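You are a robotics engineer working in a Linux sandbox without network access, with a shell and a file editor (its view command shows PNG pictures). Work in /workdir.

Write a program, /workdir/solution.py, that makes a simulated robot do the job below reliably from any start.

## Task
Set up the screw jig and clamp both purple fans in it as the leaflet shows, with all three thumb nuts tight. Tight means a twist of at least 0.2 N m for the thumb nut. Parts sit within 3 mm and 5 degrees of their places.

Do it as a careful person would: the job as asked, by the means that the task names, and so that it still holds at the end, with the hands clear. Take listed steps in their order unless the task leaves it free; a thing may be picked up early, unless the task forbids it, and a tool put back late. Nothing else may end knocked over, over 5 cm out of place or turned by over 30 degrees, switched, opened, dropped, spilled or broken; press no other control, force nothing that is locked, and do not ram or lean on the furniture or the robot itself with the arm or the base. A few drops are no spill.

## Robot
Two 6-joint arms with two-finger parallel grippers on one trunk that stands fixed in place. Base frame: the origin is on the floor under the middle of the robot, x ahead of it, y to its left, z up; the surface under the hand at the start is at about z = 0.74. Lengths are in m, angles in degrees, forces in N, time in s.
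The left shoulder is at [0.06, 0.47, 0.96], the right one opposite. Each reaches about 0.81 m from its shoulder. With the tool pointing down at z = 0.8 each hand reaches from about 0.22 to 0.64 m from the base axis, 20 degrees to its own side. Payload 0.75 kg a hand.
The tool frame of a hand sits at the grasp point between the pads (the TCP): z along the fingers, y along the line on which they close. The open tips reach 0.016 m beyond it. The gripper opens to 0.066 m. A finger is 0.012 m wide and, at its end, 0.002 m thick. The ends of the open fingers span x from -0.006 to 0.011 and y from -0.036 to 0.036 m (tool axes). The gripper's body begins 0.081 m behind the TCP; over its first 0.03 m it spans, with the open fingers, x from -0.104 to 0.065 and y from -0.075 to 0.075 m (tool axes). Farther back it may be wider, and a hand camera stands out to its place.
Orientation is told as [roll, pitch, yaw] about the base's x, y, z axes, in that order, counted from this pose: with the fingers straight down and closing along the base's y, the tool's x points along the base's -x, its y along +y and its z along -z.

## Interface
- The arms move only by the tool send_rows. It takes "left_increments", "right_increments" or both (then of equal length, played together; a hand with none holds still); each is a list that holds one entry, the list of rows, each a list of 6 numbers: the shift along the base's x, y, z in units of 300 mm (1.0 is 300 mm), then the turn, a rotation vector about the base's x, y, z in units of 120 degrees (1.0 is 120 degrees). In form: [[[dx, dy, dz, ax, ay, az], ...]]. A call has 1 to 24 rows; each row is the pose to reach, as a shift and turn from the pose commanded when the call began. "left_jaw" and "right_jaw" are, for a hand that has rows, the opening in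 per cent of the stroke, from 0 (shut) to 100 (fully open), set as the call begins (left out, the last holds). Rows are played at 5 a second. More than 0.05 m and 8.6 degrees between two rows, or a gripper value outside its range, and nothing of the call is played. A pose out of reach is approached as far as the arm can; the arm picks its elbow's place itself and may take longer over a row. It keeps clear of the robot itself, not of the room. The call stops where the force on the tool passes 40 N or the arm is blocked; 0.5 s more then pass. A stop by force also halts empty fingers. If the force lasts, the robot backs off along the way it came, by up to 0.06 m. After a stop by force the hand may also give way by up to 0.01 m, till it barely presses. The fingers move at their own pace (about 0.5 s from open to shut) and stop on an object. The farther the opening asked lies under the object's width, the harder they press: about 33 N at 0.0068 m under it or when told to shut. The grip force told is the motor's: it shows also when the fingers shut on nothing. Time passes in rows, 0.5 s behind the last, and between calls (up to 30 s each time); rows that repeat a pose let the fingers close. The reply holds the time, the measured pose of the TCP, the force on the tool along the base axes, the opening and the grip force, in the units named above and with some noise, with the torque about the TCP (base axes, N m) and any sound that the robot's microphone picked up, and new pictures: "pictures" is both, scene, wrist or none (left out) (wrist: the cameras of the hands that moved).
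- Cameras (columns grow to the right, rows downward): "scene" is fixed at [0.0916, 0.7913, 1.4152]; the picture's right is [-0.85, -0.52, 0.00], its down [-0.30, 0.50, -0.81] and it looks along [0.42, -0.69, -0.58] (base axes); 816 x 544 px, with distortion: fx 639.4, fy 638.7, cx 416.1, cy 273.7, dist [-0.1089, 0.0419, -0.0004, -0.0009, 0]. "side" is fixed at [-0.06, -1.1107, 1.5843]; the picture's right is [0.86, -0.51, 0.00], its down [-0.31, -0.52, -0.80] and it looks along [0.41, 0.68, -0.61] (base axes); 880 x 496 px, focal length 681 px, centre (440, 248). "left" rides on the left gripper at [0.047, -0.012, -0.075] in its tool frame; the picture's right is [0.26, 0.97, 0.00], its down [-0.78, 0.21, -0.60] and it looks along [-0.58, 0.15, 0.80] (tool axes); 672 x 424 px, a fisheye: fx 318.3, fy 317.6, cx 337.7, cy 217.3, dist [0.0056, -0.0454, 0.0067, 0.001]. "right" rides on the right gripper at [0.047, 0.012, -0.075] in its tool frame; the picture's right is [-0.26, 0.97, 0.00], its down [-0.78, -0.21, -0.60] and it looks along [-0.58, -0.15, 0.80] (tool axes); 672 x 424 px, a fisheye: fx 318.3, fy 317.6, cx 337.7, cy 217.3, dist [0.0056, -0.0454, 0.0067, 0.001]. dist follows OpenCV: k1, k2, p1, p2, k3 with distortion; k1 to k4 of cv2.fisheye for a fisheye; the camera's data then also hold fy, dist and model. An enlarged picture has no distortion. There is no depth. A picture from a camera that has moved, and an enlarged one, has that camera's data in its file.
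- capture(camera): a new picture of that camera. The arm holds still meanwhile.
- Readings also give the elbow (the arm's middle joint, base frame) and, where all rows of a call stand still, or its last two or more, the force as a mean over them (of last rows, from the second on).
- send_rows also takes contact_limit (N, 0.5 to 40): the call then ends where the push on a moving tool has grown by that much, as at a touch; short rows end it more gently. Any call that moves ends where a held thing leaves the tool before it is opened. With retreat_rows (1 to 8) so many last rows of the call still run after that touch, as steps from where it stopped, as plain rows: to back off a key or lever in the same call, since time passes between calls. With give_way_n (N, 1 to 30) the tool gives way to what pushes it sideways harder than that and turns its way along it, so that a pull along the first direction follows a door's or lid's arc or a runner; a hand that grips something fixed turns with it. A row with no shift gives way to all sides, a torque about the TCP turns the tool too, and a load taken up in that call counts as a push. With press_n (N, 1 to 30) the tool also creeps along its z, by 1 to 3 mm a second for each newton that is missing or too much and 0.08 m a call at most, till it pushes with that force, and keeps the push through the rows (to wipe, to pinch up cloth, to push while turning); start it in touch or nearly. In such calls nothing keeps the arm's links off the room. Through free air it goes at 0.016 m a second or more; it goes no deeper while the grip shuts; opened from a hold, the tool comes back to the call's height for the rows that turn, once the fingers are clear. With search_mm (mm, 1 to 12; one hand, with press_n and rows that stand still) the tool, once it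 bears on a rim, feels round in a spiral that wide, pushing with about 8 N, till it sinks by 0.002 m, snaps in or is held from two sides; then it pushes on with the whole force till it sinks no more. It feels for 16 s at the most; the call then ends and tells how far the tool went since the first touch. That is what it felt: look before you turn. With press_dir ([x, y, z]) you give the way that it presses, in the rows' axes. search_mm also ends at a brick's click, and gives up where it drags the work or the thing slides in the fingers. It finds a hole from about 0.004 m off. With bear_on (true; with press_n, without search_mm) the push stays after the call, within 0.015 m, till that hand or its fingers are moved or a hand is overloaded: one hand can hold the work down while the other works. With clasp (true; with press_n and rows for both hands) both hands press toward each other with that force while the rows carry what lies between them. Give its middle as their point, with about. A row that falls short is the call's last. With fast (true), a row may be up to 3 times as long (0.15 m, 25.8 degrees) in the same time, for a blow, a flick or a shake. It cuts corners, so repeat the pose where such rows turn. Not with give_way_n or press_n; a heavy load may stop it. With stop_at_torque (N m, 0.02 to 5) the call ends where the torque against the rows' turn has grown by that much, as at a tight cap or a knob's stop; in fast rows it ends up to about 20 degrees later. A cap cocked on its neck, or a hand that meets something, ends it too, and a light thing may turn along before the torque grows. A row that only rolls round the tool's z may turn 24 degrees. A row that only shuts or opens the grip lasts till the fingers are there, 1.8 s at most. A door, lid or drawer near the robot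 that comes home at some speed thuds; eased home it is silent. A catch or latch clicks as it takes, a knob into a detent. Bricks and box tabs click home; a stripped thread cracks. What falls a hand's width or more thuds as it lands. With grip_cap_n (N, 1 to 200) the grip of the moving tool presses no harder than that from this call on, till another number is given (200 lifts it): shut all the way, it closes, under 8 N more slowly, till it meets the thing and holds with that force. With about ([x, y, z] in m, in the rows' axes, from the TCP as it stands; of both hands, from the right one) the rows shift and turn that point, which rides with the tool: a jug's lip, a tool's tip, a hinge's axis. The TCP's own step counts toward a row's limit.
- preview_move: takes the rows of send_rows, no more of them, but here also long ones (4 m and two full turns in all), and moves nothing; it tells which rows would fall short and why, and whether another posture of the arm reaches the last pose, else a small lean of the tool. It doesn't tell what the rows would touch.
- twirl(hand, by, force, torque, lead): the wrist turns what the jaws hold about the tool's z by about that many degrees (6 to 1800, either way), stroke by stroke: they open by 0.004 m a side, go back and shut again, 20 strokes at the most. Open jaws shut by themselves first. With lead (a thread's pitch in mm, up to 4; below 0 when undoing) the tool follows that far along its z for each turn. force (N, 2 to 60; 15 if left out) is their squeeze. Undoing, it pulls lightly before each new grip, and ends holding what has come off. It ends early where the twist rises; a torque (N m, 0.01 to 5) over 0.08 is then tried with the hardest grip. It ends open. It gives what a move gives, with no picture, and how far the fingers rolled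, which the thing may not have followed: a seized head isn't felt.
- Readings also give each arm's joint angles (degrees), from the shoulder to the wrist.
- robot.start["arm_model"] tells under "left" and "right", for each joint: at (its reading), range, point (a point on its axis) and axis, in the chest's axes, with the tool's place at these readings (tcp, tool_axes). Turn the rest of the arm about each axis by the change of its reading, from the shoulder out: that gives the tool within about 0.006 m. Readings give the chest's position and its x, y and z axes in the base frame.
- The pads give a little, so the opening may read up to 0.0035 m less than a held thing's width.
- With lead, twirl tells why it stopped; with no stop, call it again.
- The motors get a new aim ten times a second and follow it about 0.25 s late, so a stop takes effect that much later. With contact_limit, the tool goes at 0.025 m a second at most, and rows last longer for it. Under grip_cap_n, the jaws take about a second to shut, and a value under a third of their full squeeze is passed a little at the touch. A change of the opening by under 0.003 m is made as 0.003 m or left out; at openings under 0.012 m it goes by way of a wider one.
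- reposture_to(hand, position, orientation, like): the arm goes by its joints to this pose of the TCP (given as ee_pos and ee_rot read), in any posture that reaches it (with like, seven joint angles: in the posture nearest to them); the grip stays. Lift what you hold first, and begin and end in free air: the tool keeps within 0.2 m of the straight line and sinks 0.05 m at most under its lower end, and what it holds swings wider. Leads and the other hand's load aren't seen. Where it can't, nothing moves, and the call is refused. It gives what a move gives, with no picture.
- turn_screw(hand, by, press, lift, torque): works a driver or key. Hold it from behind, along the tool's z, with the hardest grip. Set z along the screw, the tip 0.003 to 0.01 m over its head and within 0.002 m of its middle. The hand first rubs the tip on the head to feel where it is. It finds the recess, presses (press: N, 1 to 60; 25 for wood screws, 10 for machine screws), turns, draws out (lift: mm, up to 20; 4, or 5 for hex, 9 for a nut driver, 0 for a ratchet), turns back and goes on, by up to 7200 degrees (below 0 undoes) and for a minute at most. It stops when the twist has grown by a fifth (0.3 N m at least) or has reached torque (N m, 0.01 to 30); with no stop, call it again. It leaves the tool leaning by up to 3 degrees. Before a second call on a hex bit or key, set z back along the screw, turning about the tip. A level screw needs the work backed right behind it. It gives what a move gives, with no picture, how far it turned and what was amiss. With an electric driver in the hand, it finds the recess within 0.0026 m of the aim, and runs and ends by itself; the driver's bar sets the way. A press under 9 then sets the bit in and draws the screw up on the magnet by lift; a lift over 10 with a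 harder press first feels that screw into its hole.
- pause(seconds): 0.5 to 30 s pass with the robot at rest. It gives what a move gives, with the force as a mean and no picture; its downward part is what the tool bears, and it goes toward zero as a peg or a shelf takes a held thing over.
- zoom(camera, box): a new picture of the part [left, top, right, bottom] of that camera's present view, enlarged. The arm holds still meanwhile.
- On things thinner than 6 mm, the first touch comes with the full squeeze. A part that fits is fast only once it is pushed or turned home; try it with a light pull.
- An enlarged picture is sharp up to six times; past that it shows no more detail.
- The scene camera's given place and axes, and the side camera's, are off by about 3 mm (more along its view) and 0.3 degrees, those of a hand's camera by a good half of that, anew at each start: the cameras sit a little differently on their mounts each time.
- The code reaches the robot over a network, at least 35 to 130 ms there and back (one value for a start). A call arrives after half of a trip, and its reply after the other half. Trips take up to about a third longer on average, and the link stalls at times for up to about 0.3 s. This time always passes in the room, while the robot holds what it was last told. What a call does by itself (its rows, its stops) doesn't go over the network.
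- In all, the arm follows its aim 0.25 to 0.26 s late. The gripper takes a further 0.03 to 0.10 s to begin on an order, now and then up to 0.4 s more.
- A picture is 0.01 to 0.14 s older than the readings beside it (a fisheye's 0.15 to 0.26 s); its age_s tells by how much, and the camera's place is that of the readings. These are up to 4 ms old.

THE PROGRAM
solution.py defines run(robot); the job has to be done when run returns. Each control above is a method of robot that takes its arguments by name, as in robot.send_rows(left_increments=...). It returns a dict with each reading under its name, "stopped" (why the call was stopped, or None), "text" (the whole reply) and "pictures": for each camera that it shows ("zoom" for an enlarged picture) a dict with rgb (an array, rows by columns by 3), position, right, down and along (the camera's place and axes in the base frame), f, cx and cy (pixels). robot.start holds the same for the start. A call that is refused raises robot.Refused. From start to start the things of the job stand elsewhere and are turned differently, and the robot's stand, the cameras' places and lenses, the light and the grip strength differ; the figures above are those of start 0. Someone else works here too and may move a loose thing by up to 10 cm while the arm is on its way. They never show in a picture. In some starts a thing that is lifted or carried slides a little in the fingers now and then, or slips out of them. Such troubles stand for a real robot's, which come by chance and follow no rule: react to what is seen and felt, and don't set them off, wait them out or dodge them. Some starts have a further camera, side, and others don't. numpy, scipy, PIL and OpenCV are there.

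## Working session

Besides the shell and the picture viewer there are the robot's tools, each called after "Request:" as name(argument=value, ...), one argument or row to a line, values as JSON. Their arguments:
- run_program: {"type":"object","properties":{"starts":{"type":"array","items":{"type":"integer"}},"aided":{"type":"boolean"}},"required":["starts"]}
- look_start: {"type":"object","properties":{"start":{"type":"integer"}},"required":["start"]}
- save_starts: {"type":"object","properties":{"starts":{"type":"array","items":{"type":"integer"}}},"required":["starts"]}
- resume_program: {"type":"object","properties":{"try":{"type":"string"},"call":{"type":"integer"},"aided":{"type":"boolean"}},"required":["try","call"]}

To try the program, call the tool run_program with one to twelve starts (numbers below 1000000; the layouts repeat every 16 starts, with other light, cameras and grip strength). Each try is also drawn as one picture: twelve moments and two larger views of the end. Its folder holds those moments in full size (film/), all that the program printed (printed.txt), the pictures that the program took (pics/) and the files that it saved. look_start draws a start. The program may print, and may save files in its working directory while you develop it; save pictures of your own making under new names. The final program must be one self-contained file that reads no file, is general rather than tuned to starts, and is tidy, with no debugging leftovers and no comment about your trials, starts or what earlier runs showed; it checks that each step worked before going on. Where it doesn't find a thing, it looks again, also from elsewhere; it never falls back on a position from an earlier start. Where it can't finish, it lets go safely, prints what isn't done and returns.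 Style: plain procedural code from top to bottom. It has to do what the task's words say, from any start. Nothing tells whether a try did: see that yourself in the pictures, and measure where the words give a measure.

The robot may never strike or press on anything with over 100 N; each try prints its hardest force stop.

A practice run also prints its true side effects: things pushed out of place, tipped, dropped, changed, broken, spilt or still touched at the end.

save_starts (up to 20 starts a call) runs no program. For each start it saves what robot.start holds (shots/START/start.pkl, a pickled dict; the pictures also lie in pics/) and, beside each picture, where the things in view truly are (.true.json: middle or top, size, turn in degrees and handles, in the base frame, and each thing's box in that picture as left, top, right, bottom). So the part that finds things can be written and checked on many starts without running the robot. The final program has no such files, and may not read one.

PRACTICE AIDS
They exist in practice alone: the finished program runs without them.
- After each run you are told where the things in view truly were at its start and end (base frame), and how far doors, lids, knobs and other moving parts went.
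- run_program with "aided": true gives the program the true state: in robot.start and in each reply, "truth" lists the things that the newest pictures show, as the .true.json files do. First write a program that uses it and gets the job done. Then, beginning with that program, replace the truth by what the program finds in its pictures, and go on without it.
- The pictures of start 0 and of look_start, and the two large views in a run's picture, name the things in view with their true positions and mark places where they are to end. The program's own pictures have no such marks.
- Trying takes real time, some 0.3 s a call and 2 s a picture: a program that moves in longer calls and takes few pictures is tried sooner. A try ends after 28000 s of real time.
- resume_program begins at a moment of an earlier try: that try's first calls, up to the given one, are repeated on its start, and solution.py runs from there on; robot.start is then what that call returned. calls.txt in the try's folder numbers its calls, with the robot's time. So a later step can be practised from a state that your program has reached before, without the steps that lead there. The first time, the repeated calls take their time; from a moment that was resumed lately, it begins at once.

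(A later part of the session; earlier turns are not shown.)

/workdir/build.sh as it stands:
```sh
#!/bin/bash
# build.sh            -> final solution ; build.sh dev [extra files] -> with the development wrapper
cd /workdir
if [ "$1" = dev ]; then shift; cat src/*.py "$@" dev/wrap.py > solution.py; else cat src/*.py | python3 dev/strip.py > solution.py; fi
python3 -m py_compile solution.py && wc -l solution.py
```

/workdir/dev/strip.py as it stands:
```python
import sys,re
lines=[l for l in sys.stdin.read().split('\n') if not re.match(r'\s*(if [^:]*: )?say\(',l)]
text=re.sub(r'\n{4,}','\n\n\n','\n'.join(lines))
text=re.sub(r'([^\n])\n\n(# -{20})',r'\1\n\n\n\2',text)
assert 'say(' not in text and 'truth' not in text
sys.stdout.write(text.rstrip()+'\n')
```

Request:
run_program(
  starts=[59,62,65,67,68,70,71,72],
  aided=true,
)

```text
start 59: the program ran to its end; ended at 2200 s after 1294 calls; force stops 0; side effects: none; picture: runs/031_start59/film.png
truly, at the start (base frame, m): jig plate middle [0.469, 0.069, 0.781], turned -179.0 degrees; locating pin middle [0.237, 0.212, 0.76], turned 33.0 degrees; guide bush middle [0.355, 0.273, 0.75], turned 37.0 degrees; locating pin middle [0.407, 0.257, 0.76], turned -75.0 degrees; guide bush middle [0.572, 0.248, 0.75], turned -137.0 degrees; locating pin middle [0.311, 0.282, 0.76], turned -27.0 degrees; guide bush middle [0.439, 0.227, 0.75], turned 78.0 degrees; locating pin middle [0.531, 0.225, 0.76], turned -126.0 degrees; guide bush middle [0.25, 0.405, 0.75], turned -157.0 degrees; handle saddle middle [0.267, 0.003, 0.749], turned 167.0 degrees; purple hand fan middle [0.512, 0.344, 0.761], turned -87.0 degrees; spacer sleeve middle [0.362, -0.208, 0.756], turned 49.0 degrees; handle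 saddle middle [0.287, -0.291, 0.749], turned 106.0 degrees; purple hand fan middle [0.475, 0.496, 0.761], turned -73.0 degrees; spacer sleeve middle [0.333, -0.364, 0.756], turned 115.0 degrees; tail stop middle [0.473, -0.262, 0.75], turned 151.0 degrees
truly, at the end (base frame, m): jig plate middle [0.455, 0.082, 0.781], turned -178.0 degrees; locating pin middle [0.36, -0.014, 0.766], turned 147.0 degrees; guide bush middle [0.402, 0.142, 0.801], turned 25.0 degrees; locating pin middle [0.484, -0.009, 0.766], turned 76.0 degrees; guide bush middle [0.526, 0.147, 0.801], turned -162.0 degrees; locating pin middle [0.434, -0.011, 0.766], turned -121.0 degrees; guide bush middle [0.505, 0.146, 0.801], turned 69.0 degrees; locating pin middle [0.558, -0.006, 0.766], turned 128.0 degrees; guide bush middle [0.381, 0.141, 0.801], turned -42.0 degrees; handle saddle middle [0.515, 0.146, 0.767], turned 2.0 degrees; purple hand fan middle [0.518, 0.077, 0.779], turned -178.0 degrees; spacer sleeve middle [0.335, 0.139, 0.774], turned -24.0 degrees; handle saddle middle [0.391, 0.141, 0.767], turned -178.0 degrees; purple hand fan middle [0.394, 0.071, 0.779], turned -178.0 degrees; spacer sleeve middle [0.571, 0.148, 0.774], turned 135.0 degrees; tail stop middle [0.452, 0.179, 0.768], turned 2.0 degrees
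Done: both fans are clamped in the jig and all three thumb nuts are tight.

start 62: the program ran to its end; ended at 2324 s after 1375 calls; force stops 0; side effects: none; picture: runs/031_start62/film.png
truly, at the start (base frame, m): jig plate middle [0.545, 0.05, 0.781], turned -90.0 degrees; locating pin middle [0.746, 0.358, 0.76], turned 93.0 degrees; guide bush middle [0.415, 0.465, 0.75], turned 130.0 degrees; locating pin middle [0.382, 0.215, 0.76], turned 173.0 degrees; guide bush middle [0.382, 0.541, 0.75], turned 153.0 degrees; locating pin middle [0.472, 0.263, 0.76], turned -77.0 degrees; guide bush middle [0.727, 0.205, 0.75], turned 124.0 degrees; locating pin middle [0.37, 0.493, 0.76], turned 144.0 degrees; guide bush middle [0.618, 0.531, 0.75], turned -28.0 degrees; handle saddle middle [0.378, -0.135, 0.749], turned -176.0 degrees; purple hand fan middle [0.602, 0.299, 0.761], turned -90.0 degrees; spacer sleeve middle [0.409, -0.311, 0.756], turned 166.0 degrees; handle saddle middle [0.616, -0.462, 0.749], turned -67.0 degrees; purple hand fan middle [0.6, 0.41, 0.761], turned -90.0 degrees; spacer sleeve middle [0.38, -0.268, 0.756], turned 143.0 degrees; tail stop middle [0.486, -0.435, 0.75], turned 165.0 degrees
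truly, at the end (base frame, m): jig plate middle [0.526, 0.063, 0.781], turned -83.0 degrees; locating pin middle [0.605, 0.172, 0.766], turned 63.0 degrees; guide bush middle [0.471, 0.004, 0.801], turned 173.0 degrees; locating pin middle [0.629, -0.025, 0.766], turned 108.0 degrees; guide bush middle [0.459, 0.106, 0.801], turned 112.0 degrees; locating pin middle [0.62, 0.05, 0.766], turned 41.0 degrees; guide bush middle [0.456, 0.127, 0.801], turned 41.0 degrees; locating pin middle [0.615, 0.098, 0.766], turned -139.0 degrees; guide bush middle [0.473, -0.016, 0.801], turned -38.0 degrees; handle saddle middle [0.457, 0.117, 0.767], turned -83.0 degrees; purple hand fan middle [0.541, 0.003, 0.779], turned -83.0 degrees; spacer sleeve middle [0.479, -0.061, 0.774], turned 150.0 degrees; handle saddle middle [0.472, -0.006, 0.767], turned 97.0 degrees; purple hand fan middle [0.524, 0.123, 0.779], turned -84.0 degrees; spacer sleeve middle [0.451, 0.173, 0.774], turned -161.0 degrees; tail stop middle [0.43, 0.051, 0.768], turned 97.0 degrees
Done: both fans are clamped in the jig and all three thumb nuts are tight.

start 65: the program ran to its end; ended at 40 s after 29 calls; force stops 0; side effects: none; picture: runs/031_start65/film.png
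truly, at the start (base frame, m): jig plate middle [0.495, 0.05, 0.781], turned -90.0 degrees; locating pin middle [0.357, 0.523, 0.76], turned 93.0 degrees; guide bush middle [0.548, 0.538, 0.75], turned -21.0 degrees; locating pin middle [0.418, 0.234, 0.76], turned 105.0 degrees; guide bush middle [0.455, 0.41, 0.75], turned -1.0 degrees; locating pin middle [0.305, 0.133, 0.76], turned 155.0 degrees; guide bush middle [0.334, 0.013, 0.75], turned 167.0 degrees; locating pin middle [0.671, 0.177, 0.76], turned 72.0 degrees; guide bush middle [0.326, 0.061, 0.75], turned 8.0 degrees; handle saddle middle [0.425, -0.432, 0.749], turned -53.0 degrees; purple hand fan middle [0.565, 0.289, 0.761], turned -86.0 degrees; spacer sleeve middle [0.548, -0.37, 0.756], turned -168.0 degrees; handle saddle middle [0.331, -0.219, 0.749], turned -106.0 degrees; purple hand fan middle [0.585, 0.428, 0.761], turned -90.0 degrees; spacer sleeve middle [0.638, -0.387, 0.756], turned -147.0 degrees; tail stop middle [0.688, -0.353, 0.75], turned -83.0 degrees
truly, at the end (base frame, m): jig plate middle [0.495, 0.05, 0.781], turned -90.0 degrees; locating pin middle [0.357, 0.523, 0.76], turned 93.0 degrees; guide bush middle [0.548, 0.538, 0.75], turned -21.0 degrees; locating pin middle [0.418, 0.234, 0.76], turned 105.0 degrees; guide bush middle [0.455, 0.41, 0.75], turned -1.0 degrees; locating pin middle [0.305, 0.133, 0.76], turned 155.0 degrees; guide bush middle [0.334, 0.013, 0.75], turned 167.0 degrees; locating pin middle [0.671, 0.177, 0.76], turned 72.0 degrees; guide bush middle [0.326, 0.061, 0.75], turned 8.0 degrees; handle saddle middle [0.425, -0.432, 0.749], turned -53.0 degrees; purple hand fan middle [0.565, 0.289, 0.761], turned -86.0 degrees; spacer sleeve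 middle [0.548, -0.37, 0.756], turned -168.0 degrees; handle saddle middle [0.331, -0.219, 0.749], turned -106.0 degrees; purple hand fan middle [0.585, 0.428, 0.761], turned -90.0 degrees; spacer sleeve middle [0.638, -0.387, 0.756], turned -147.0 degrees; tail stop middle [0.688, -0.353, 0.75], turned -83.0 degrees
Not done: the jig plate was not found, so nothing was set up

start 67: the program ran to its end; ended at 2051 s after 1195 calls; force stops 0; side effects: none; picture: runs/031_start67/film.png
truly, at the start (base frame, m): jig plate middle [0.56, -0.054, 0.781], turned -90.0 degrees; locating pin middle [0.411, 0.399, 0.76], turned 179.0 degrees; guide bush middle [0.477, 0.34, 0.75], turned -114.0 degrees; locating pin middle [0.479, 0.117, 0.76], turned -95.0 degrees; guide bush middle [0.393, 0.129, 0.75], turned 4.0 degrees; locating pin middle [0.355, 0.167, 0.76], turned 65.0 degrees; guide bush middle [0.471, 0.151, 0.75], turned 34.0 degrees; locating pin middle [0.391, 0.081, 0.76], turned -166.0 degrees; guide bush middle [0.476, 0.236, 0.75], turned -119.0 degrees; handle saddle middle [0.543, -0.3, 0.749], turned 171.0 degrees; purple hand fan middle [0.6, 0.185, 0.761], turned -90.0 degrees; spacer sleeve middle [0.392, -0.402, 0.756], turned -46.0 degrees; handle saddle middle [0.435, -0.312, 0.749], turned 24.0 degrees; purple hand fan middle [0.616, 0.353, 0.761], turned -62.0 degrees; spacer sleeve middle [0.544, -0.511, 0.756], turned -63.0 degrees; tail stop middle [0.615, -0.378, 0.75], turned -175.0 degrees
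truly, at the end (base frame, m): jig plate middle [0.541, -0.059, 0.781], turned -93.0 degrees; locating pin middle [0.639, 0.035, 0.766], turned -82.0 degrees; guide bush middle [0.484, 0.017, 0.801], turned -78.0 degrees; locating pin middle [0.635, -0.04, 0.766], turned -105.0 degrees; guide bush middle [0.475, -0.127, 0.801], turned 48.0 degrees; locating pin middle [0.632, -0.088, 0.766], turned 31.0 degrees; guide bush middle [0.483, -0.004, 0.801], turned 49.0 degrees; locating pin middle [0.628, -0.163, 0.766], turned 145.0 degrees; guide bush middle [0.477, -0.106, 0.801], turned -57.0 degrees; handle saddle middle [0.483, 0.006, 0.767], turned -93.0 degrees; purple hand fan middle [0.553, 0.003, 0.779], turned -93.0 degrees; spacer sleeve middle [0.473, -0.173, 0.774], turned -3.0 degrees; handle saddle middle [0.476, -0.117, 0.767], turned 87.0 degrees; purple hand fan middle [0.545, -0.12, 0.779], turned -93.0 degrees; spacer sleeve middle [0.487, 0.062, 0.774], turned -121.0 degrees; tail stop middle [0.445, -0.053, 0.768], turned -93.0 degrees
Done: both fans are clamped in the jig and all three thumb nuts are tight.

start 68: the program ran to its end; ended at 11201 s after 4564 calls; force stops 2, the hardest at 43 N; side effects: none; picture: runs/031_start68/film.png
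truly, at the start (base frame, m): jig plate middle [0.528, 0.007, 0.781], turned -5.0 degrees; locating pin middle [0.312, 0.442, 0.76], turned -170.0 degrees; guide bush middle [0.511, 0.44, 0.75], turned -151.0 degrees; locating pin middle [0.452, 0.34, 0.76], turned -75.0 degrees; guide bush middle [0.438, 0.434, 0.75], turned -167.0 degrees; locating pin middle [0.402, 0.173, 0.76], turned 78.0 degrees; guide bush middle [0.551, 0.464, 0.75], turned 43.0 degrees; locating pin middle [0.331, 0.073, 0.76], turned 49.0 degrees; guide bush middle [0.306, 0.287, 0.75], turned 27.0 degrees; handle saddle middle [0.313, -0.092, 0.749], turned -129.0 degrees; purple hand fan middle [0.546, 0.212, 0.761], turned -90.0 degrees; spacer sleeve middle [0.297, -0.192, 0.756], turned 19.0 degrees; handle saddle middle [0.585, -0.453, 0.749], turned 116.0 degrees; purple hand fan middle [0.619, 0.348, 0.761], turned -88.0 degrees; spacer sleeve middle [0.631, -0.16, 0.756], turned -147.0 degrees; tail stop middle [0.392, -0.319, 0.75], turned -1.0 degrees
truly, at the end (base frame, m): jig plate middle [0.505, 0.002, 0.781], turned -8.0 degrees; locating pin middle [0.419, 0.108, 0.766], turned 93.0 degrees; guide bush middle [0.445, -0.051, 0.801], turned -83.0 degrees; locating pin middle [0.494, 0.097, 0.766], turned -110.0 degrees; guide bush middle [0.425, -0.048, 0.801], turned 127.0 degrees; locating pin middle [0.542, 0.09, 0.766], turned -42.0 degrees; guide bush middle [0.568, -0.069, 0.801], turned -53.0 degrees; locating pin middle [0.616, 0.079, 0.766], turned -42.0 degrees; guide bush middle [0.547, -0.066, 0.801], turned -83.0 degrees; handle saddle middle [0.435, -0.05, 0.767], turned 172.0 degrees; purple hand fan middle [0.445, 0.018, 0.779], turned -8.0 degrees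; spacer sleeve middle [0.379, -0.042, 0.774], turned -38.0 degrees; handle saddle middle [0.557, -0.067, 0.767], turned 172.0 degrees; purple hand fan middle [0.567, 0.001, 0.779], turned -8.0 degrees; spacer sleeve middle [0.612, -0.076, 0.774], turned -173.0 degrees; tail stop middle [0.491, -0.093, 0.768], turned 172.0 degrees
Done: both fans are clamped in the jig and all three thumb nuts are tight.

start 70: the program ran to its end; ended at 2004 s after 1188 calls; force stops 0; side effects: none; picture: runs/031_start70/film.png
truly, at the start (base frame, m): jig plate middle [0.545, -0.05, 0.781], turned -90.0 degrees; locating pin middle [0.395, -0.045, 0.76], turned -87.0 degrees; guide bush middle [0.35, 0.181, 0.75], turned -65.0 degrees; locating pin middle [0.358, 0.038, 0.76], turned 35.0 degrees; guide bush middle [0.484, 0.235, 0.75], turned -159.0 degrees; locating pin middle [0.365, -0.094, 0.76], turned 68.0 degrees; guide bush middle [0.394, 0.367, 0.75], turned -106.0 degrees; locating pin middle [0.471, 0.346, 0.76], turned 19.0 degrees; guide bush middle [0.359, -0.033, 0.75], turned -133.0 degrees; handle saddle middle [0.623, -0.517, 0.749], turned 43.0 degrees; purple hand fan middle [0.607, 0.178, 0.761], turned -88.0 degrees; spacer sleeve middle [0.444, -0.275, 0.756], turned 28.0 degrees; handle saddle middle [0.365, -0.163, 0.749], turned -130.0 degrees; purple hand fan middle [0.618, 0.316, 0.761], turned -84.0 degrees; spacer sleeve middle [0.625, -0.351, 0.756], turned -64.0 degrees; tail stop middle [0.526, -0.394, 0.75], turned 1.0 degrees
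truly, at the end (base frame, m): jig plate middle [0.543, -0.051, 0.781], turned -90.0 degrees; locating pin middle [0.635, -0.076, 0.766], turned -169.0 degrees; guide bush middle [0.48, -0.102, 0.801], turned -21.0 degrees; locating pin middle [0.635, -0.151, 0.766], turned -3.0 degrees; guide bush middle [0.481, 0.001, 0.801], turned 104.0 degrees; locating pin middle [0.635, -0.027, 0.766], turned -34.0 degrees; guide bush middle [0.481, 0.022, 0.801], turned 169.0 degrees; locating pin middle [0.635, 0.048, 0.766], turned -124.0 degrees; guide bush middle [0.481, -0.123, 0.801], turned -153.0 degrees; handle saddle middle [0.481, 0.011, 0.767], turned 90.0 degrees; purple hand fan middle [0.551, -0.113, 0.779], turned -90.0 degrees; spacer sleeve middle [0.48, -0.169, 0.774], turned 53.0 degrees; handle saddle middle [0.481, -0.113, 0.767], turned -90.0 degrees; purple hand fan middle [0.549, 0.012, 0.779], turned -90.0 degrees; spacer sleeve middle [0.482, 0.067, 0.774], turned -61.0 degrees; tail stop middle [0.446, -0.051, 0.768], turned 90.0 degrees
Done: both fans are clamped in the jig and all three thumb nuts are tight.

start 71: the program ran to its end; ended at 1841 s after 1079 calls; force stops 0; side effects: none; picture: runs/031_start71/film.png
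truly, at the start (base frame, m): jig plate middle [0.445, 0.05, 0.781], turned -90.0 degrees; locating pin middle [0.413, 0.402, 0.76], turned 63.0 degrees; guide bush middle [0.241, 0.291, 0.75], turned 55.0 degrees; locating pin middle [0.396, 0.503, 0.76], turned -166.0 degrees; guide bush middle [0.356, 0.228, 0.75], turned -44.0 degrees; locating pin middle [0.354, 0.478, 0.76], turned -45.0 degrees; guide bush middle [0.254, 0.363, 0.75], turned 2.0 degrees; locating pin middle [0.281, 0.193, 0.76], turned -7.0 degrees; guide bush middle [0.386, 0.349, 0.75], turned 41.0 degrees; handle saddle middle [0.292, -0.334, 0.749], turned 45.0 degrees; purple hand fan middle [0.518, 0.282, 0.761], turned -92.0 degrees; spacer sleeve middle [0.493, -0.293, 0.756], turned 14.0 degrees; handle saddle middle [0.286, -0.421, 0.749], turned 27.0 degrees; purple hand fan middle [0.554, 0.42, 0.761], turned -90.0 degrees; spacer sleeve middle [0.281, -0.251, 0.756], turned -116.0 degrees; tail stop middle [0.476, -0.403, 0.75], turned -150.0 degrees
truly, at the end (base frame, m): jig plate middle [0.433, 0.042, 0.781], turned -94.0 degrees; locating pin middle [0.524, 0.011, 0.766], turned -60.0 degrees; guide bush middle [0.377, 0.118, 0.801], turned -178.0 degrees; locating pin middle [0.527, 0.06, 0.766], turned 52.0 degrees; guide bush middle [0.366, -0.026, 0.801], turned -79.0 degrees; locating pin middle [0.532, 0.135, 0.766], turned -105.0 degrees; guide bush middle [0.376, 0.098, 0.801], turned 135.0 degrees; locating pin middle [0.518, -0.063, 0.766], turned -38.0 degrees; guide bush middle [0.368, -0.005, 0.801], turned -17.0 degrees; handle saddle middle [0.376, 0.108, 0.767], turned -94.0 degrees; purple hand fan middle [0.436, -0.019, 0.779], turned -94.0 degrees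; spacer sleeve middle [0.38, 0.164, 0.774], turned -43.0 degrees; handle saddle middle [0.368, -0.015, 0.767], turned 86.0 degrees; purple hand fan middle [0.446, 0.103, 0.779], turned -94.0 degrees; spacer sleeve middle [0.364, -0.071, 0.774], turned -124.0 degrees; tail stop middle [0.337, 0.049, 0.768], turned -94.0 degrees
Done: both fans are clamped in the jig and all three thumb nuts are tight.

start 72: the program ran to its end; ended at 2071 s after 1237 calls; force stops 0; side effects: none; picture: runs/031_start72/film.png
truly, at the start (base frame, m): jig plate middle [0.482, -0.092, 0.781], turned 14.0 degrees; locating pin middle [0.446, 0.298, 0.76], turned 86.0 degrees; guide bush middle [0.426, 0.126, 0.75], turned 73.0 degrees; locating pin middle [0.3, 0.122, 0.76], turned 176.0 degrees; guide bush middle [0.329, 0.334, 0.75], turned 139.0 degrees; locating pin middle [0.718, 0.139, 0.76], turned 148.0 degrees; guide bush middle [0.456, 0.266, 0.75], turned -177.0 degrees; locating pin middle [0.432, 0.089, 0.76], turned 155.0 degrees; guide bush middle [0.529, 0.391, 0.75], turned -78.0 degrees; handle saddle middle [0.372, -0.346, 0.749], turned 90.0 degrees; purple hand fan middle [0.55, 0.135, 0.761], turned -90.0 degrees; spacer sleeve middle [0.641, -0.389, 0.756], turned -109.0 degrees; handle saddle middle [0.44, -0.477, 0.749], turned -19.0 degrees; purple hand fan middle [0.635, 0.282, 0.761], turned -105.0 degrees; spacer sleeve middle [0.384, -0.525, 0.756], turned 44.0 degrees; tail stop middle [0.724, -0.563, 0.75], turned 93.0 degrees
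truly, at the end (base frame, m): jig plate middle [0.472, -0.106, 0.781], turned 10.0 degrees; locating pin middle [0.433, -0.019, 0.766], turned 69.0 degrees; guide bush middle [0.555, -0.154, 0.801], turned 54.0 degrees; locating pin middle [0.481, -0.011, 0.766], turned 156.0 degrees; guide bush middle [0.534, -0.157, 0.801], turned 85.0 degrees; locating pin middle [0.359, -0.031, 0.766], turned 57.0 degrees; guide bush middle [0.432, -0.175, 0.801], turned 28.0 degrees; locating pin middle [0.555, 0.002, 0.766], turned -114.0 degrees; guide bush middle [0.412, -0.178, 0.801], turned 145.0 degrees; handle saddle middle [0.422, -0.177, 0.767], turned 9.0 degrees; purple hand fan middle [0.533, -0.087, 0.779], turned 10.0 degrees; spacer sleeve middle [0.599, -0.147, 0.774], turned -83.0 degrees; handle saddle middle [0.544, -0.156, 0.767], turned 10.0 degrees; purple hand fan middle [0.41, -0.108, 0.779], turned 9.0 degrees; spacer sleeve middle [0.367, -0.186, 0.774], turned 89.0 degrees; tail stop middle [0.489, -0.201, 0.768], turned -170.0 degrees
Done: both fans are clamped in the jig and all three thumb nuts are tight.
```

```bash
cd /workdir; cat runs/031_start65/log.txt | cut -c1-220 | head -40; python3 dev/sum.py 031 brief | cut -c1-260 | head -90
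```

```text
[27 33] JOB the jig plate was not found, so nothing was set up
[27 33]   way left [0.0]
[28 38]   way right [0.0]
[29 40] real 76.65 cpu 8.25 MB 182
031_start59 [1294 2200] real 4246.2 cpu 142.66 MB 210 | 80:pinL30w4[held0.55/10mm/5d, nothome, FAILED while holding 10.5, held0.99/11mm/10d] 116:pinR30w4 234:saddL0w6[held0.95/2mm/4d, nothome] 293:tailL0w4[check0.93/3.3] 324:fanL20[loc0.68] 376:sleeR0>[nothome
031_start62 [1375 2324] real 4590.09 cpu 173.57 MB 208 | 188:saddL10w8[nothome] 349:sleeL10w9 416:bridR40w4[seek] 565:clamL45w14[nothome, nothome, nothome, nothome, nothome, FAILED while holding 41.4, loc0.46] 674:clamL45w9[nothome, nothome, held0.75/6mm/10d, 
031_start65 [29 40] real 76.65 cpu 8.25 MB 182 | 
031_start67 [1195 2051] real 4148.32 cpu 136.52 MB 208 | 123:pinL50w3[held0.82/3mm/4d] 292:sleeR40[loc0.00] 297:sleeR40w6 407:bushL50w3[held0.97/2mm/6d] 454:bushL30["NOTE forced tug [(left, array([-42.,   0.]), np.", NOTE after tug [-12.3  -5.8   0.    0.    0
031_start68 [4564 11201] real 26550.42 cpu 631.43 MB 211 | 120:pinL0w4[held0.83/2mm/7d, nothome] 151:saddR40w6[held0.95/2mm/5d, nothome] 211:tailR20w3["NOTE forced tug [(right, array([-34.,   0.]), np", NOTE after tug [-10.9  -4.6   0.    0.    0.   -0.] 252:f
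031_start70 [1188 2004] real 4014.63 cpu 123.39 MB 205 | 148:saddR30w5 176:saddR0[loc0.01] 221:fanL40>w4 251:fanR40[held0.69/1mm/1d] 276:fanL30w4 332:sleeR0w6 366:bridR20w4
031_start71 [1079 1841] real 3707.28 cpu 122.74 MB 210 | 297:sleeR0w1["NOTE forced tug [(left, array([-42.,   0.]), np.", NOTE after tug [-11.2  -7.9   0.    0.    0.   -4.]
031_start72 [1237 2071] real 4147.15 cpu 155.87 MB 207 | 192:tailR40w5 220:fanL10>[loc0.69] 242:fanR30[check0.71/2.1] 291:fanR30[held0.74/8mm/7d, check0.80/3.0] 316:sleeR30w4 384:bridR0[loc0.55] 387:bridR10[loc0.63] 390:bridR10[loc0.60] 393:bridR10[seek] 645:n
```

```bash
cd /workdir && cat src/60_scene.py
```

```text
# ---------------------------------------------------------------- what stands where
# WORLD holds the plate's pose, the leaflet, the loose things and the parts that are in place.
# A loose thing has a rest: its pose over a level frame on the ground below its middle.

TABLE, PLATE_TOP, LOST_PLATE = 740, 758, 8
WORKPLACE, CELL = np.array([(120, -720), (850, 720)]), 5
UPRIGHT, LYING, FLIPPED = np.eye(4), turn('y', 90), turn('y', 180)
ROUND, BARS = ('pin', 'sleeve', 'bush', 'nut'), ('tail stop', 'bridge', 'clamp bar')
COUNTS = {'pin': 4, 'saddle': 2, 'tail stop': 1, 'fan': 2, 'sleeve': 2, 'bridge': 1, 'bush': 4, 'clamp bar': 1, 'nut': 3, 'rack': 1}


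def resting(kind, axes):
    points = apply(axes, SHAPES[kind]['cloud'])
    return shift(*-(points.min(0) + points.max(0))[:2] / 2, -points[:, 2].min()) @ axes


# For each part, the ways in which it can rest. Each is a quarter turn from the one before.
RESTS = {kind: [resting(kind, axes) for axes in ways] for kind, ways in {
    'pin': [UPRIGHT, LYING], 'sleeve': [UPRIGHT, LYING], 'bush': [UPRIGHT, LYING, FLIPPED], 'nut': [UPRIGHT, LYING, FLIPPED],
    'saddle': [UPRIGHT, turn('x', 90), FLIPPED], 'tail stop': [UPRIGHT], 'fan': [turn('y', -3.7)], 'bridge': [UPRIGHT],
    'clamp bar': [UPRIGHT], 'rack': [UPRIGHT]}.items()}


def level(pose, height):
    return shift(*pose[:2, 3], height) @ turn('z', bearing(pose[:3, 0]))


def loose_thing(kind, rest, ground):
    return {'kind': kind, 'pose': ground @ rest, 'rest': rest, 'height': ground[2, 3]}


def ground_of(thing):
    return level(thing['pose'] @ invert(thing['rest']), thing['height'])


def plate():
    return thing_at('plate', WORLD['plate'])


def seated():
    return moved(WORLD['seated'], WORLD['plate'])


def everything(*but):
    return [thing for thing in [plate(), *seated(), *WORLD['fixed'], *WORLD['loose']] if all(thing is not other for other in but)]


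def all_but(pose):
    return [thing for thing in everything() if norm(thing['pose'] - pose) > 0.01]


def held_things(hand, tool):
    return moved([ARMS[hand]['held']], tool) if ARMS[hand]['held'] else []


def known(kind):
    things = WORLD['loose'] + WORLD['seated'] + [arm['held'] for arm in ARMS.values() if arm['held']]
    return [thing for thing in things if thing['kind'] == kind]


def missing(kind):
    return len(known(kind)) < COUNTS[kind]


def astray(kind):
    """Whether a part of this kind has gone from its place or from the fingers. It may then lie on or against anything."""
    return missing(kind) and any(other == kind for other, _ in WORLD['lost'])


def forget(*things):
    WORLD['loose'] = [thing for thing in WORLD['loose'] if all(thing is not other for other in things)]


def covered_by(view, things, swell):
    """The pixels that the things cover."""
    size = view['rgb'].shape[1::-1]
    pixels = np.stack(np.meshgrid(*(np.arange(1.5, n, 4) for n in size)), -1)
    eye = view['pose'][:3, 3]
    hits = np.isfinite(first_hit(eye, eye + sight_lines(view, pixels.reshape(-1, 2)), things, swell))
    hits = hits.reshape(pixels.shape[:2]) | ~in_picture(view, pixels)
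    return cv2.resize(hits.astype(np.float32), size) > 0.2


def scan(views, grid, height, inside, outside):
    """Of a grid of x, y and yaw, the level frame whose inside points look whitest and whose outside ones least so."""
    x, y, yaw = (values.reshape(-1, 1) for values in np.meshgrid(*grid))
    local = np.vstack([inside, outside])
    flat = (local[:, 0] + 1j * local[:, 1]) * np.exp(1j * np.radians(yaw)) + x + 1j * y
    points = np.stack([flat.real, flat.imag, 0 * x + local[:, 2] + height], -1)
    scores = 0
    for view in views:
        votes = (tint(view, 'white') - 0.5) * ~covered_by(view, view['hand'], 1)
        scores = scores + lookup(votes, project(view, points))
    weights = np.r_[np.full(len(inside), 1 / len(inside)), np.full(len(outside), -1 / len(outside))]
    best = np.argmax(scores @ weights)
    return shift(x[best, 0], y[best, 0], height) @ turn('z', yaw[best, 0])


def by_plate_in_view(views, pose):
    return sorted(views, key=lambda view: -len(outline(view, [thing_at('plate', pose)], [], 6)))


def spot_plate(views):
    """Finds the plate anywhere on the table: the view that shows it best, its pose there and the fit."""
    inside = box(np.linspace(-125, 125, 5), np.linspace(-105, 105, 4), (0,))
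    outside = np.vstack([box((-170, 170), (-100, -35, 35, 100), (-18,)), box((-120, -40, 40, 120), (-150, 150), (-18,))])
    seed = scan(views, (np.arange(300, 700, 20), np.arange(-300, 301, 20), np.arange(0, 180, 10)), PLATE_TOP, inside, outside)
    for view in by_plate_in_view(views, seed)[:3] * 2:
        for yaw in (0, 180, 90, 270):
            guess = thing_at('plate', seed @ turn('z', yaw))
            doubt = doubt_about(guess, view['tool'], (5, 5, 5, 2.5, 2.5, 2.5)) + doubt_about(guess, seed, (12, 12, 1, 0, 0, 4))
            result = fit(view, [guess], moved(WORLD['seated'], guess['pose']), doubt)
            if result['share'] > 0.78 and result['count'] > 200:
                return view, result['motion'] @ guess['pose'], result
    return None


def learn_from_plate(view, seen, result):
    back = WORLD['plate'] @ invert(seen)
    covariance = 9 * result['covariance'] + np.diag([0.05, 0.05, 0.05, 0.01, 0.01, 0.01]) ** 2
    learn_errors(view['owner'], view['joints'], back @ view['tool'], apply(back, result['centre']), covariance)


def lock_on_plate(view, least=100):
    """Follows the plate's drift and corrects the arm's errors. Tells whether the plate was where the view should show it."""
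    view, hand = placed(view), view['owner']
    others = WORLD['loose'] + held_things(hand, view['tool'])
    if len(outline(view, [plate()], seated() + others)) < 1.2 * least:
        return True
    own = tool_doubt(hand, view['joints'], middle(plate()))
    own = own + doubt_about(plate(), view['tool'], (0.25, 0.25, 0.25, 0.05, 0.05, 0.05))
    for drift, jig in ((WORLD['drift'], []), (WORLD['drift'] + 10, seated())):
        slide = doubt_about(plate(), WORLD['plate'], np.array([1, 1, 0, 0, 0, 0.4]) * drift)
        result = best_fit(view, [plate()] + jig, others if jig else seated() + others, 4 * own + slide)
        say('  lock', hand, result['share'], result['count'], result['surprise'], drift, to_twist(result['motion'], middle(plate())))
        twist = to_twist(result['motion'], middle(plate()))
        if result['share'] > (0.48 if jig and norm(twist) < 3.5 else 0.65):
            seen = result['motion'] @ WORLD['plate']
            twist = slide @ np.linalg.solve(slide + own + 9 * result['covariance'], twist)
            WORLD.update(plate=level(from_twist(twist, middle(plate())) @ WORLD['plate'], PLATE_TOP), drift=0.3 * WORLD['drift'])
            learn_from_plate(view, seen, result)
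            return True
    return False


def balance_white(hand, views):
    """Takes the camera's colour cast from the plate. A little blue is left, which makes the steel parts grey."""
    points = apply(WORLD['plate'], box(np.linspace(-130, 130, 14), np.linspace(-85, 115, 10), (0,)))
    pixels = [project(view, points) for view in views]
    colours = np.vstack([lookup(view['raw'], at[in_picture(view, at)]) for view, at in zip(views, pixels)])
    colours = colours[(colours.min(1) > 100) & (colours.max(1) < 252)]
    if len(colours) > 20:
        ARMS[hand]['gains'] = np.median(colours[:, 1:2] / colours, 0) * (1, 1, 1.04)


def spot_leaflet(views):
    """The leaflet's lower part shows white against the table. Its frame lies under the middle of its foot."""
    def on_card(across, up):
        return box((0,), across, up) @ np.array([[0, 0, 0], [0, 1, 0], [0.468, 0, 0.884]])
    inside = np.vstack([on_card(np.linspace(-195, 195, 8), (12, 60)), on_card((-198, 198), (110, 160))])
    outside = np.vstack([box((-18,), np.linspace(-190, 190, 10), (0,)), on_card((-228, 228), (10, 50, 90, 130))])
    x, y = WORLD['plate'][:2, 3]
    pose = scan(views, (x + np.arange(130, 400, 15), y + np.arange(-240, 241, 20), np.arange(-45, 46, 5)), TABLE, inside, outside)
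    fine = np.linspace(-1, 1, 9)
    pose = scan(views, (pose[0, 3] + 16 * fine, pose[1, 3] + 24 * fine, bearing(pose[:3, 0]) + 6 * fine), TABLE, inside, outside)
    return thing_at('leaflet', pose)


def odd_edges(view):
    """The patches of edges on the bare plate that nothing known explains: a grey part shows there by nothing else."""
    grey = cv2.GaussianBlur(np.sqrt(view['rgb'].mean(2).astype(np.float32) + 12) * 20, (0, 0), 0.8)
    edges = (np.hypot(cv2.Sobel(grey, cv2.CV_32F, 1, 0), cv2.Sobel(grey, cv2.CV_32F, 0, 1)) > 26).astype(np.uint8)
    for pixel in project(view, outline(view, [plate()], seated(), 2)[:, :3]).round().astype(int).tolist():
        cv2.circle(edges, pixel, 3, 0, -1)
    busy = [thing_at('studs and label', WORLD['plate'])] + seated() + WORLD['loose']
    edges[~covered_by(view, [plate()], -1) | covered_by(view, busy, 2)] = 0
    return ndimage.binary_fill_holes(cv2.morphologyEx(edges, cv2.MORPH_CLOSE, np.ones((9, 9))))


def patches(view):
    """The patches of a part's colour in the workplace: distance, the parts that it may be, and pixels."""
    hidden = covered_by(view, WORLD['fixed'], 8) | covered_by(view, view['hand'] + held_things(view['owner'], view['tool']), 1)
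    jig = covered_by(view, [plate()] + seated(), 3)
    ground = (tint(view, 'table') > 0.5) | jig | covered_by(view, WORLD['loose'], 1)
    found = []
    for colour in {SHAPES[kind]['colour'] for kind in RESTS}:
        kinds = [kind for kind in RESTS if SHAPES[kind]['colour'] == colour]
        sought = [kind for kind in kinds if astray(kind)]
        mask = tint(view, colour) > 0.5
        alike = [thing for thing in seated() + WORLD['loose'] if SHAPES[thing['kind']]['colour'] == colour]
        masks = [(kinds, mask & ~(jig & (colour in ('white', 'black'))) & ~covered_by(view, alike, 1.5))]
        if sought and colour in ('white', 'black'):
            masks.append((sought, odd_edges(view) if colour == 'white' else mask & jig & ~covered_by(view, alike, 1.5)))
        for kinds, mask in masks:
            mask = cv2.morphologyEx((mask & ~hidden).astype(np.uint8), cv2.MORPH_CLOSE, np.ones((3, 3)))
            _, labels, stats, centres = cv2.connectedComponentsWithStats(cv2.morphologyEx(mask, cv2.MORPH_OPEN, np.ones((2, 2))))
            for label in np.flatnonzero(stats[1:, cv2.CC_STAT_AREA] > 30) + 1:
                place = on_level(view, centres[label], TABLE + 10)
                distance = norm(place - view['pose'][:3, 3])
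                if (place[:2] < WORKPLACE[0]).any() or (place[:2] > WORKPLACE[1]).any() or distance > 560:
                    continue
                patch = (labels == label).astype(np.uint8)
                ring = (cv2.dilate(patch, np.ones((11, 11))) > cv2.dilate(patch, np.ones((5, 5)))) & ~hidden
                if ring.any() and ground[ring].mean() > 0.3:
                    cut = (cv2.dilate(patch, np.ones((5, 5))).astype(bool) & hidden).any()
                    found.append((distance + 300 * cut, kinds, np.argwhere(patch)[:, ::-1].astype(float)))
    return found


def ground_height(place):
    return PLATE_TOP if (np.abs(apply(invert(WORLD['plate']), place)[:2]) < (145, 125)).all() else TABLE


def on_end(thing):
    return thing['kind'] in ROUND and abs(thing['pose'][2, 2]) > 0.9


def convincing(kind, result, share=0.5):
    """A bar's long edges fit anywhere along it, so its ends and holes have to fit as well."""
    return result['share'] > share and result['ends'] > 0.45 if kind in BARS else result['share'] > 0.45


def refit(view, thing, sigmas, others, more_doubt=0):
    """Fits a loose thing: the fit, the thing where the view shows it with a score for the match, and how much of it is in view."""
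    spin = np.r_[0, 0, 0, thing['pose'][:3, 2]] * (thing['kind'] in ROUND)
    no_spin = np.eye(6) - np.outer(spin, spin)
    doubt = no_spin @ doubt_about(thing, ground_of(thing), sigmas) @ no_spin
    result = best_fit(view, [thing], others, doubt + more_doubt, 0.75, 3 if thing.get('leaning') else 2)
    pose = result['motion'] @ thing['pose']
    match, shown = overlap(view, thing_at(thing['kind'], pose), others)
    ground = level(pose @ invert(thing['rest']), thing['height'])
    rest = invert(ground) @ pose if thing.get('leaning') else thing['rest']
    score = match + 0.7 * result['share'] * (match > 0.55 or match > 0.35 and result['share'] > 0.92)
    return dict(result, thing=dict(thing, pose=ground @ rest, rest=rest, score=score), score=score, shown=shown)


def guesses(view, kind, pixels, heights):
    """The rests and rough places in which a part would make about this patch, each with its doubt and its cost."""
    area, cloud = cv2.contourArea(cv2.convexHull(pixels.astype(np.float32))), SHAPES[kind]['cloud']
    for (number, rest), height in itertools.product(enumerate(RESTS[kind]), heights):
        size = np.ptp(apply(rest, cloud), axis=0)
        flat = on_level(view, pixels, height + 0.6 * size[2])[:, :2]
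        axis = np.linalg.eigh(np.cov(flat.T))[1]
        centre = axis @ ((flat @ axis).min(0) + (flat @ axis).max(0)) / 2
        squat = number == 1 and kind in ('bush', 'nut')
        cost = 0 if number == 0 else 0.06 if astray(kind) else 0.15
        for yaw in range(0, 360, 60 if squat else 180 if kind == 'fan' or (number, kind) == (1, 'saddle') else 360):
            guess = loose_thing(kind, rest, shift(*centre, height) @ turn('z', bearing(axis[:, 1]) + yaw))
            outer = cv2.convexHull(project(view, apply(guess['pose'], cloud)).astype(np.float32))
            if 0.4 < area / cv2.contourArea(outer) < 1.7:
                yield guess, (2 + size[0] / 25, 2 + size[1] / 25, 1.5, 0.3, 0.3, 18 if squat else 6), cost


def identify(view, kinds, pixels, others, doubtful=False):
    """The part that best explains a patch of colour, if any does. One that is astray or doubtful may lie on or against others."""
    eye, centre = view['pose'][:3, 3], pixels.mean(0)
    heights, tried = [ground_height(on_level(view, centre, PLATE_TOP + 8))], []
    line = sight_lines(view, centre[None])
    behind = eye[2] + line[0, 2] * first_hit(eye, eye + line, others)[0]
    anyhow = [kind for kind in kinds if doubtful or astray(kind)]
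    for kind in kinds:
        for guess, sigmas, cost in guesses(view, kind, pixels, heights + [behind] * int(kind in anyhow and behind > heights[0] + 4)):
            seen = refit(view, guess, sigmas, others)
            if seen['shown'] > (0.5 if doubtful or missing(kind) else 0.7):
                tried.append(dict(seen['thing'], score=seen['score'] - cost))
            if seen['score'] > 1.55 and not cost:
                break
    for thing in sorted(tried, key=lambda thing: -thing['score'])[:3]:
        propped = thing['kind'] in anyhow and clearance(moved([thing], shift(0, 0, 9)), others, 8) < 8
        if propped and max(other['score'] for other in tried) < 1.45:
            seen = refit(view, dict(thing, pose=shift(0, 0, 5) @ thing['pose'], leaning=True), (6, 6, 6, 10, 10, 10), others)
            tried.append(dict(seen['thing'], score=seen['score'] - 0.12))
    thing = max(tried, key=lambda thing: thing['score'], default=None)
    if thing and thing['score'] > 1: say('  identify', thing['kind'], thing['score'], middle(thing), thing['pose'][2, :3], thing.get('leaning'))
    grey_on_plate = thing and SHAPES[thing['kind']]['colour'] == 'white' and thing['height'] > TABLE
    return thing if thing and thing['score'] > (1.45 if grey_on_plate else 1.15) else None


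def on_firm_ground(view, thing):
    """Whether the table shows round the thing. Glints on the floor behind its edge can pass for steel parts."""
    eye, ground, needed = view['pose'][:3, 3], ground_of(thing), 0.3 if thing['score'] > 1.4 else 0.6
    half = np.ptp(apply(thing['rest'], SHAPES[thing['kind']]['cloud']), axis=0) / 2 + 6
    points = apply(ground, lathe([(1.2, 0)]).clip(-1, 1) * half)
    pixels = project(view, points[first_hit(eye, points, everything() + view['hand'] + [thing], 1.5) > 1])
    return ((lookup(tint(view, 'table'), pixels) > 0.5) & in_picture(view, pixels)).sum() >= needed * len(pixels)


def admit(thing):
    """Adds a newly seen thing, in place of any that would be in its way and were seen less well."""
    depth = -5 if astray(thing['kind']) else -2
    rivals = [other for other in WORLD['loose'] + seated() + WORLD['false']
              if norm(middle(thing) - middle(other)) < 9 or clearance([thing], [other], 1) < depth]
    if all(other.get('score', np.inf) < thing['score'] - 0.1 for other in rivals):
        forget(*rivals)
        WORLD['loose'].append(thing)
        say('  noticed', thing['kind'], middle(thing), thing['pose'][2, :3], [other['kind'] for other in rivals])


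def notice(views):
    """Adds the things that the views show and that are not known yet, the nearest first."""
    found = [(rank, view, kinds, pixels) for view in views for rank, kinds, pixels in patches(view)]
    for _, view, kinds, pixels in sorted(found, key=lambda patch: patch[0]):
        eye, colour = view['pose'][:3, 3], SHAPES[kinds[0]]['colour']
        hues = ('yellow', 'brass', 'orange') if colour in ('yellow', 'brass', 'orange') else (colour,)
        alike = [thing for thing in seated() + WORLD['loose'] if SHAPES[thing['kind']]['colour'] in hues
                 or (thing['kind'] in ('fan', 'rack') and colour in ('white', 'black'))]
        points = eye + sight_lines(view, pixels[::1 + len(pixels) // 60])
        explained = np.isfinite(first_hit(eye, points, alike, 5)).mean() > 0.6
        weak = [thing for thing in alike if thing.get('score', np.inf) < 1.3 and np.isfinite(first_hit(eye, points, [thing], 3)).mean() > 0.6]
        wanted = [kind for kind in kinds if missing(kind) and len(views) == 1 and len(pixels) > 120]
        if explained and not weak:
            kinds = wanted
        thing = kinds and identify(view, kinds, pixels, everything(*weak))
        if thing and (thing['height'] > TABLE or colour not in ('white', 'black') or on_firm_ground(view, thing)):
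            admit(thing)


def map_table(views):
    """A grid over the workplace that tells where the table is."""
    x, y = np.meshgrid(*(np.arange(low, high, CELL) for low, high in WORKPLACE.T))
    points, bare = np.stack([x, y, 0 * x + TABLE], -1), np.zeros(x.shape, bool)
    for view in views:
        pixels = project(view, points)
        bare |= (lookup(tint(view, 'table'), pixels) > 0.5) & in_picture(view, pixels)
    labels = ndimage.label(ndimage.binary_opening(bare, iterations=2))[0]
    cells = np.argwhere(labels == 1 + np.bincount(labels.ravel())[1:].argmax())[:, ::-1].astype(np.int32)
    top = cv2.fillConvexPoly(np.zeros(x.shape, np.uint8), cv2.convexHull(cells), 1) > 0
    near = np.zeros(x.shape, bool)
    for thing in WORLD['loose']:
        shape = SHAPES[thing['kind']]
        local = apply(invert(thing['pose']), points)
        near |= ((local > shape['low'] - 30) & (local < shape['high'] + 30)).all(-1)
    return ndimage.binary_erosion(top, iterations=3) & (bare | near)
```

```bash
cd /workdir && cp -r src bak/src_run031 && ./build.sh
grep -h UNDO runs/031_start*/log.txt | cut -c1-230
echo ---- 68; grep -n 'MARK\|NOTE\|STOPPED\|FAILED\|  arc' runs/031_start68/log.txt | cut -c1-150 | awk 'NR>14' | head -70
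echo; grep '  nut ' runs/031_start68/log.txt | cut -c1-110 | awk 'NR%14==1' | head -40
```

```text
2177 solution.py
[1220 2115] UNDO left 35.0 26.1 [-51, -37, -43, -31, -23, -18, -19, -16, -15, -18, -7, -7, 5, -2, -3, -8, -8, -7, -7, -9, -7, -7] [10, 4, 10, 13, 7, 6]
[1255 2154] UNDO left 0.0 26.1 [-39, -48, -44, -37, -31, -20, -23, -13, -7, -18, -9, -8, -6, -3, -6, -7, -8, -3, -4, -8, -8, -5] [-2, -2, 4, -2, 4, -1]
[1291 2193] UNDO left 30.0 26.1 [-22, -17, -26, -36, -30, -44, -54, -37, -35, -37, -29, -23, -34, -33, -24, -14, -16, -18, -16, -16, -11, -13] [12, 17, 19, 17, 18, 16]
[1299 2234] UNDO left 0.0 26.2 [-12, -27, -38, -50, -43, -38, -32, -25, -23, -19, -17, -9, -10, -10, -10, -6, -8, -9, -6, 0, -8, -1] [4, 1, 1, 3, 7, 7]
[1334 2271] UNDO left 45.0 26.2 [-20, -10, -34, -42, -37, -37, -31, -29, -27, -14, -13, -14, -4, -10, -15, -14, -13, -10, -14, -11, -11, -17] [20, 20, 19, 19, 23, 23]
[1372 2317] UNDO right 30.0 26.2 [-42, -34, -38, -31, -29, -23, -23, -24, -29, -30, -34, -21, -27, -12, -13, -15, -11, -8, 12, -8, -6, -6] [10, 12, 7, 14, 10, 18]
[1119 1960] UNDO left 30.0 26.3 [-27, -24, -26, -22, -23, -31, -22, -22, -18, -16, -12, -7, -6, -5, -5, -5, -4, -7, -6, -6, -4, -7] [13, 10, 6, 7, 10, 6]
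[1156 2004] UNDO right 45.0 26.3 [-39, -30, -25, -31, -22, -26, -37, -26, -25, -21, -10, -7, -8, -12, -17, -16, -14, -16, -12, -15, -18, -16] [19, 20, 18, 18, 18, 17]
[1192 2044] UNDO right 0.0 26.6 [-17, -22, -30, -30, -34, -19, -22, -20, -17, -8, -7, -9, -6, -8, -5, -4, -7, -1, -1, -3, -4, -9] [1, 4, 3, 5, 2, 6]
[4488 11108] UNDO left 35.0 26.3 [-24, -30, -30, -31, -25, -31, -19, -1, -14, -11, -10, -13, -9, -7, -12, -2, -13, -15, -12, -11, -13, -8] [15, 12, 13, 10, 10, 12]
[4525 11152] UNDO right 45.0 26.1 [-29, -24, -16, -19, -38, -32, -43, -30, -26, -21, -13, -19, -13, -15, -9, -13, -13, -12, -13, -10, -13, -5] [13, 16, 12, 7, 13, 14]
[4561 11194] UNDO right 0.0 26.3 [-32, -40, -35, -26, -26, -18, -18, -13, -12, -11, -8, -10, -10, -3, -6, -2, -7, -9, 0, -6, -4, -1] [2, 5, 5, 8, 1, 5]
[1112 1914] UNDO left 30.0 26.2 [-19, -19, -35, -35, -44, -22, -21, -18, -15, -11, -8, -5, 0, -5, -9, -7, -6, -11, -10, -8, -8, -7] [8, 10, 8, 7, 2, 7]
[1149 1958] UNDO right 50.0 26.2 [-26, -32, -32, -40, -36, -41, -33, -39, -24, -30, -24, -12, -7, -15, -14, -19, -23, -15, -19, -19, -22, -16] [22, 25, 18, 22, 22, 25]
[1185 1997] UNDO right 0.0 26.4 [-9, -22, -37, -38, -43, -40, -25, -28, -26, -16, -15, -8, -10, -4, -6, -9, -5, -6, -6, -8, -3, -5] [8, 4, 6, 6, 6, 8]
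[1005 1752] UNDO left 0.0 26.2 [-43, -42, -32, -32, -26, -24, -21, -15, -17, -26, -38, -37, -32, -27, -24, -13, -16, -17, -11, -10, -10, -9] [3, 8, 5, 9, 8, 15]
[1040 1791] UNDO left 30.0 26.2 [-41, -37, -40, -23, -21, -18, -23, -29, -28, -32, -30, -28, -22, -20, -14, -24, -20, -7, -5, -17, -21, -15] [8, 20, 15, 19, 20, 25]
[1076 1835] UNDO right 0.0 26.2 [-38, -35, -29, -28, -24, -21, -14, -15, -26, -38, -42, -34, -27, -23, -18, -18, -13, -12, -8, -5, -5, -5] [6, 6, 11, 6, 15, 14]
[1162 1986] UNDO right 45.0 26.1 [-39, -34, -33, -40, -32, -21, -15, -21, -11, -13, -14, -9, -4, 0, -3, -10, -12, -10, -9, -10, -10, -9] [14, 17, 10, 13, 8, 8]
[1198 2025] UNDO right 30.0 26.1 [-37, -35, -33, -22, -17, -12, -15, -21, -29, -40, -32, -22, -28, -32, -25, -28, -24, -24, -19, -16, -12, -10] [16, 18, 17, 14, 17, 18]
[1234 2065] UNDO right 0.0 26.4 [-44, -43, -35, -18, -23, -22, -12, -10, -11, -6, -3, -3, -2, -7, -6, -3, -3, -6, -2, -4, -3, -3] [2, 0, 3, 3, 5, 5]
---- 68
373:[379 671] MARK fan
393:[402 702] MARK fan
443:[453 788] MARK fan
465:[478 825] MARK sleeve
493:[508 876] MARK sleeve
526:[542 924] MARK bridge
548:[566 964] MARK bush
557:[576 986] MARK bush
565:[585 1003] MARK bush
589:[613 1044] MARK bush
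609:[636 1082] MARK bush
629:[659 1120] MARK bush
650:[683 1157] MARK bush
684:[721 1254] FAILED while holding 13.5
695:[735 1273] MARK bush
703:[745 1293] MARK bush
722:[767 1328] MARK bush
758:[808 1398] FAILED while holding 15.7
787:[843 1458] MARK bush
3533:[3591 9483] FAILED while holding 13.7
3550:[3611 9521] MARK bush
3562:[3627 9559] MARK bush
3578:[3645 9595] FAILED while holding 13.7
3589:[3659 9614] NOTE lies otherwise [0. 0. 1.]
3590:[3659 9614] MARK bush
3597:[3664 9628] MARK bush
3628:[3699 9691] MARK bush
3641:[3711 9715] STOPPED send_rows stopped in row 2 (left hand): the force on the tool passed its limit at 43 N (the readings are from after the stop)
3642:[3712 9717] MARK bush
3654:[3723 9742] STOPPED send_rows stopped in row 2 (left hand): the force on the tool passed its limit at 40 N (the readings are from after the stop)
3655:[3724 9744] MARK bush
3676:[3750 9804] MARK bush
3697:[3775 9855] MARK clamp bar
3717:[3800 9894] MARK clamp bar
3742:[3830 9949] MARK nut
3761:[3853 9987] MARK nut
3779:[3876 10027] MARK nut
3799:[3898 10058] MARK tighten
3800:[3898 10058]   arc left 25 35.0
3884:[4058 10360] MARK tighten
3885:[4058 10360]   arc right 13 45.0
3901:[4077 10392] NOTE nut again
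3905:[4081 10402]   arc right 13 45.0
4024:[4285 10736] NOTE nut again
4028:[4289 10745]   arc right 13 45.0
4044:[4311 10780] MARK tighten
4045:[4311 10780]   arc right 41 0.0

[3903 10070]   nut 0.87 140 [-0.2  0.3 -0.4] 57.32 []
[4027 10312]   nut 0.83 141 [ 0.1 -1.2 -1. ] 49.64 []
[4140 10507]   nut 0.83 155 [-0.2  0.4 -0.3] 47.07 []
[4224 10650]   nut 0.77 150 [-0.6 -0.6  0.1] 43.86 []
[4361 10890]   nut 0.65 122 [-0.2 -0.7 -0.7] 46.78 []
```

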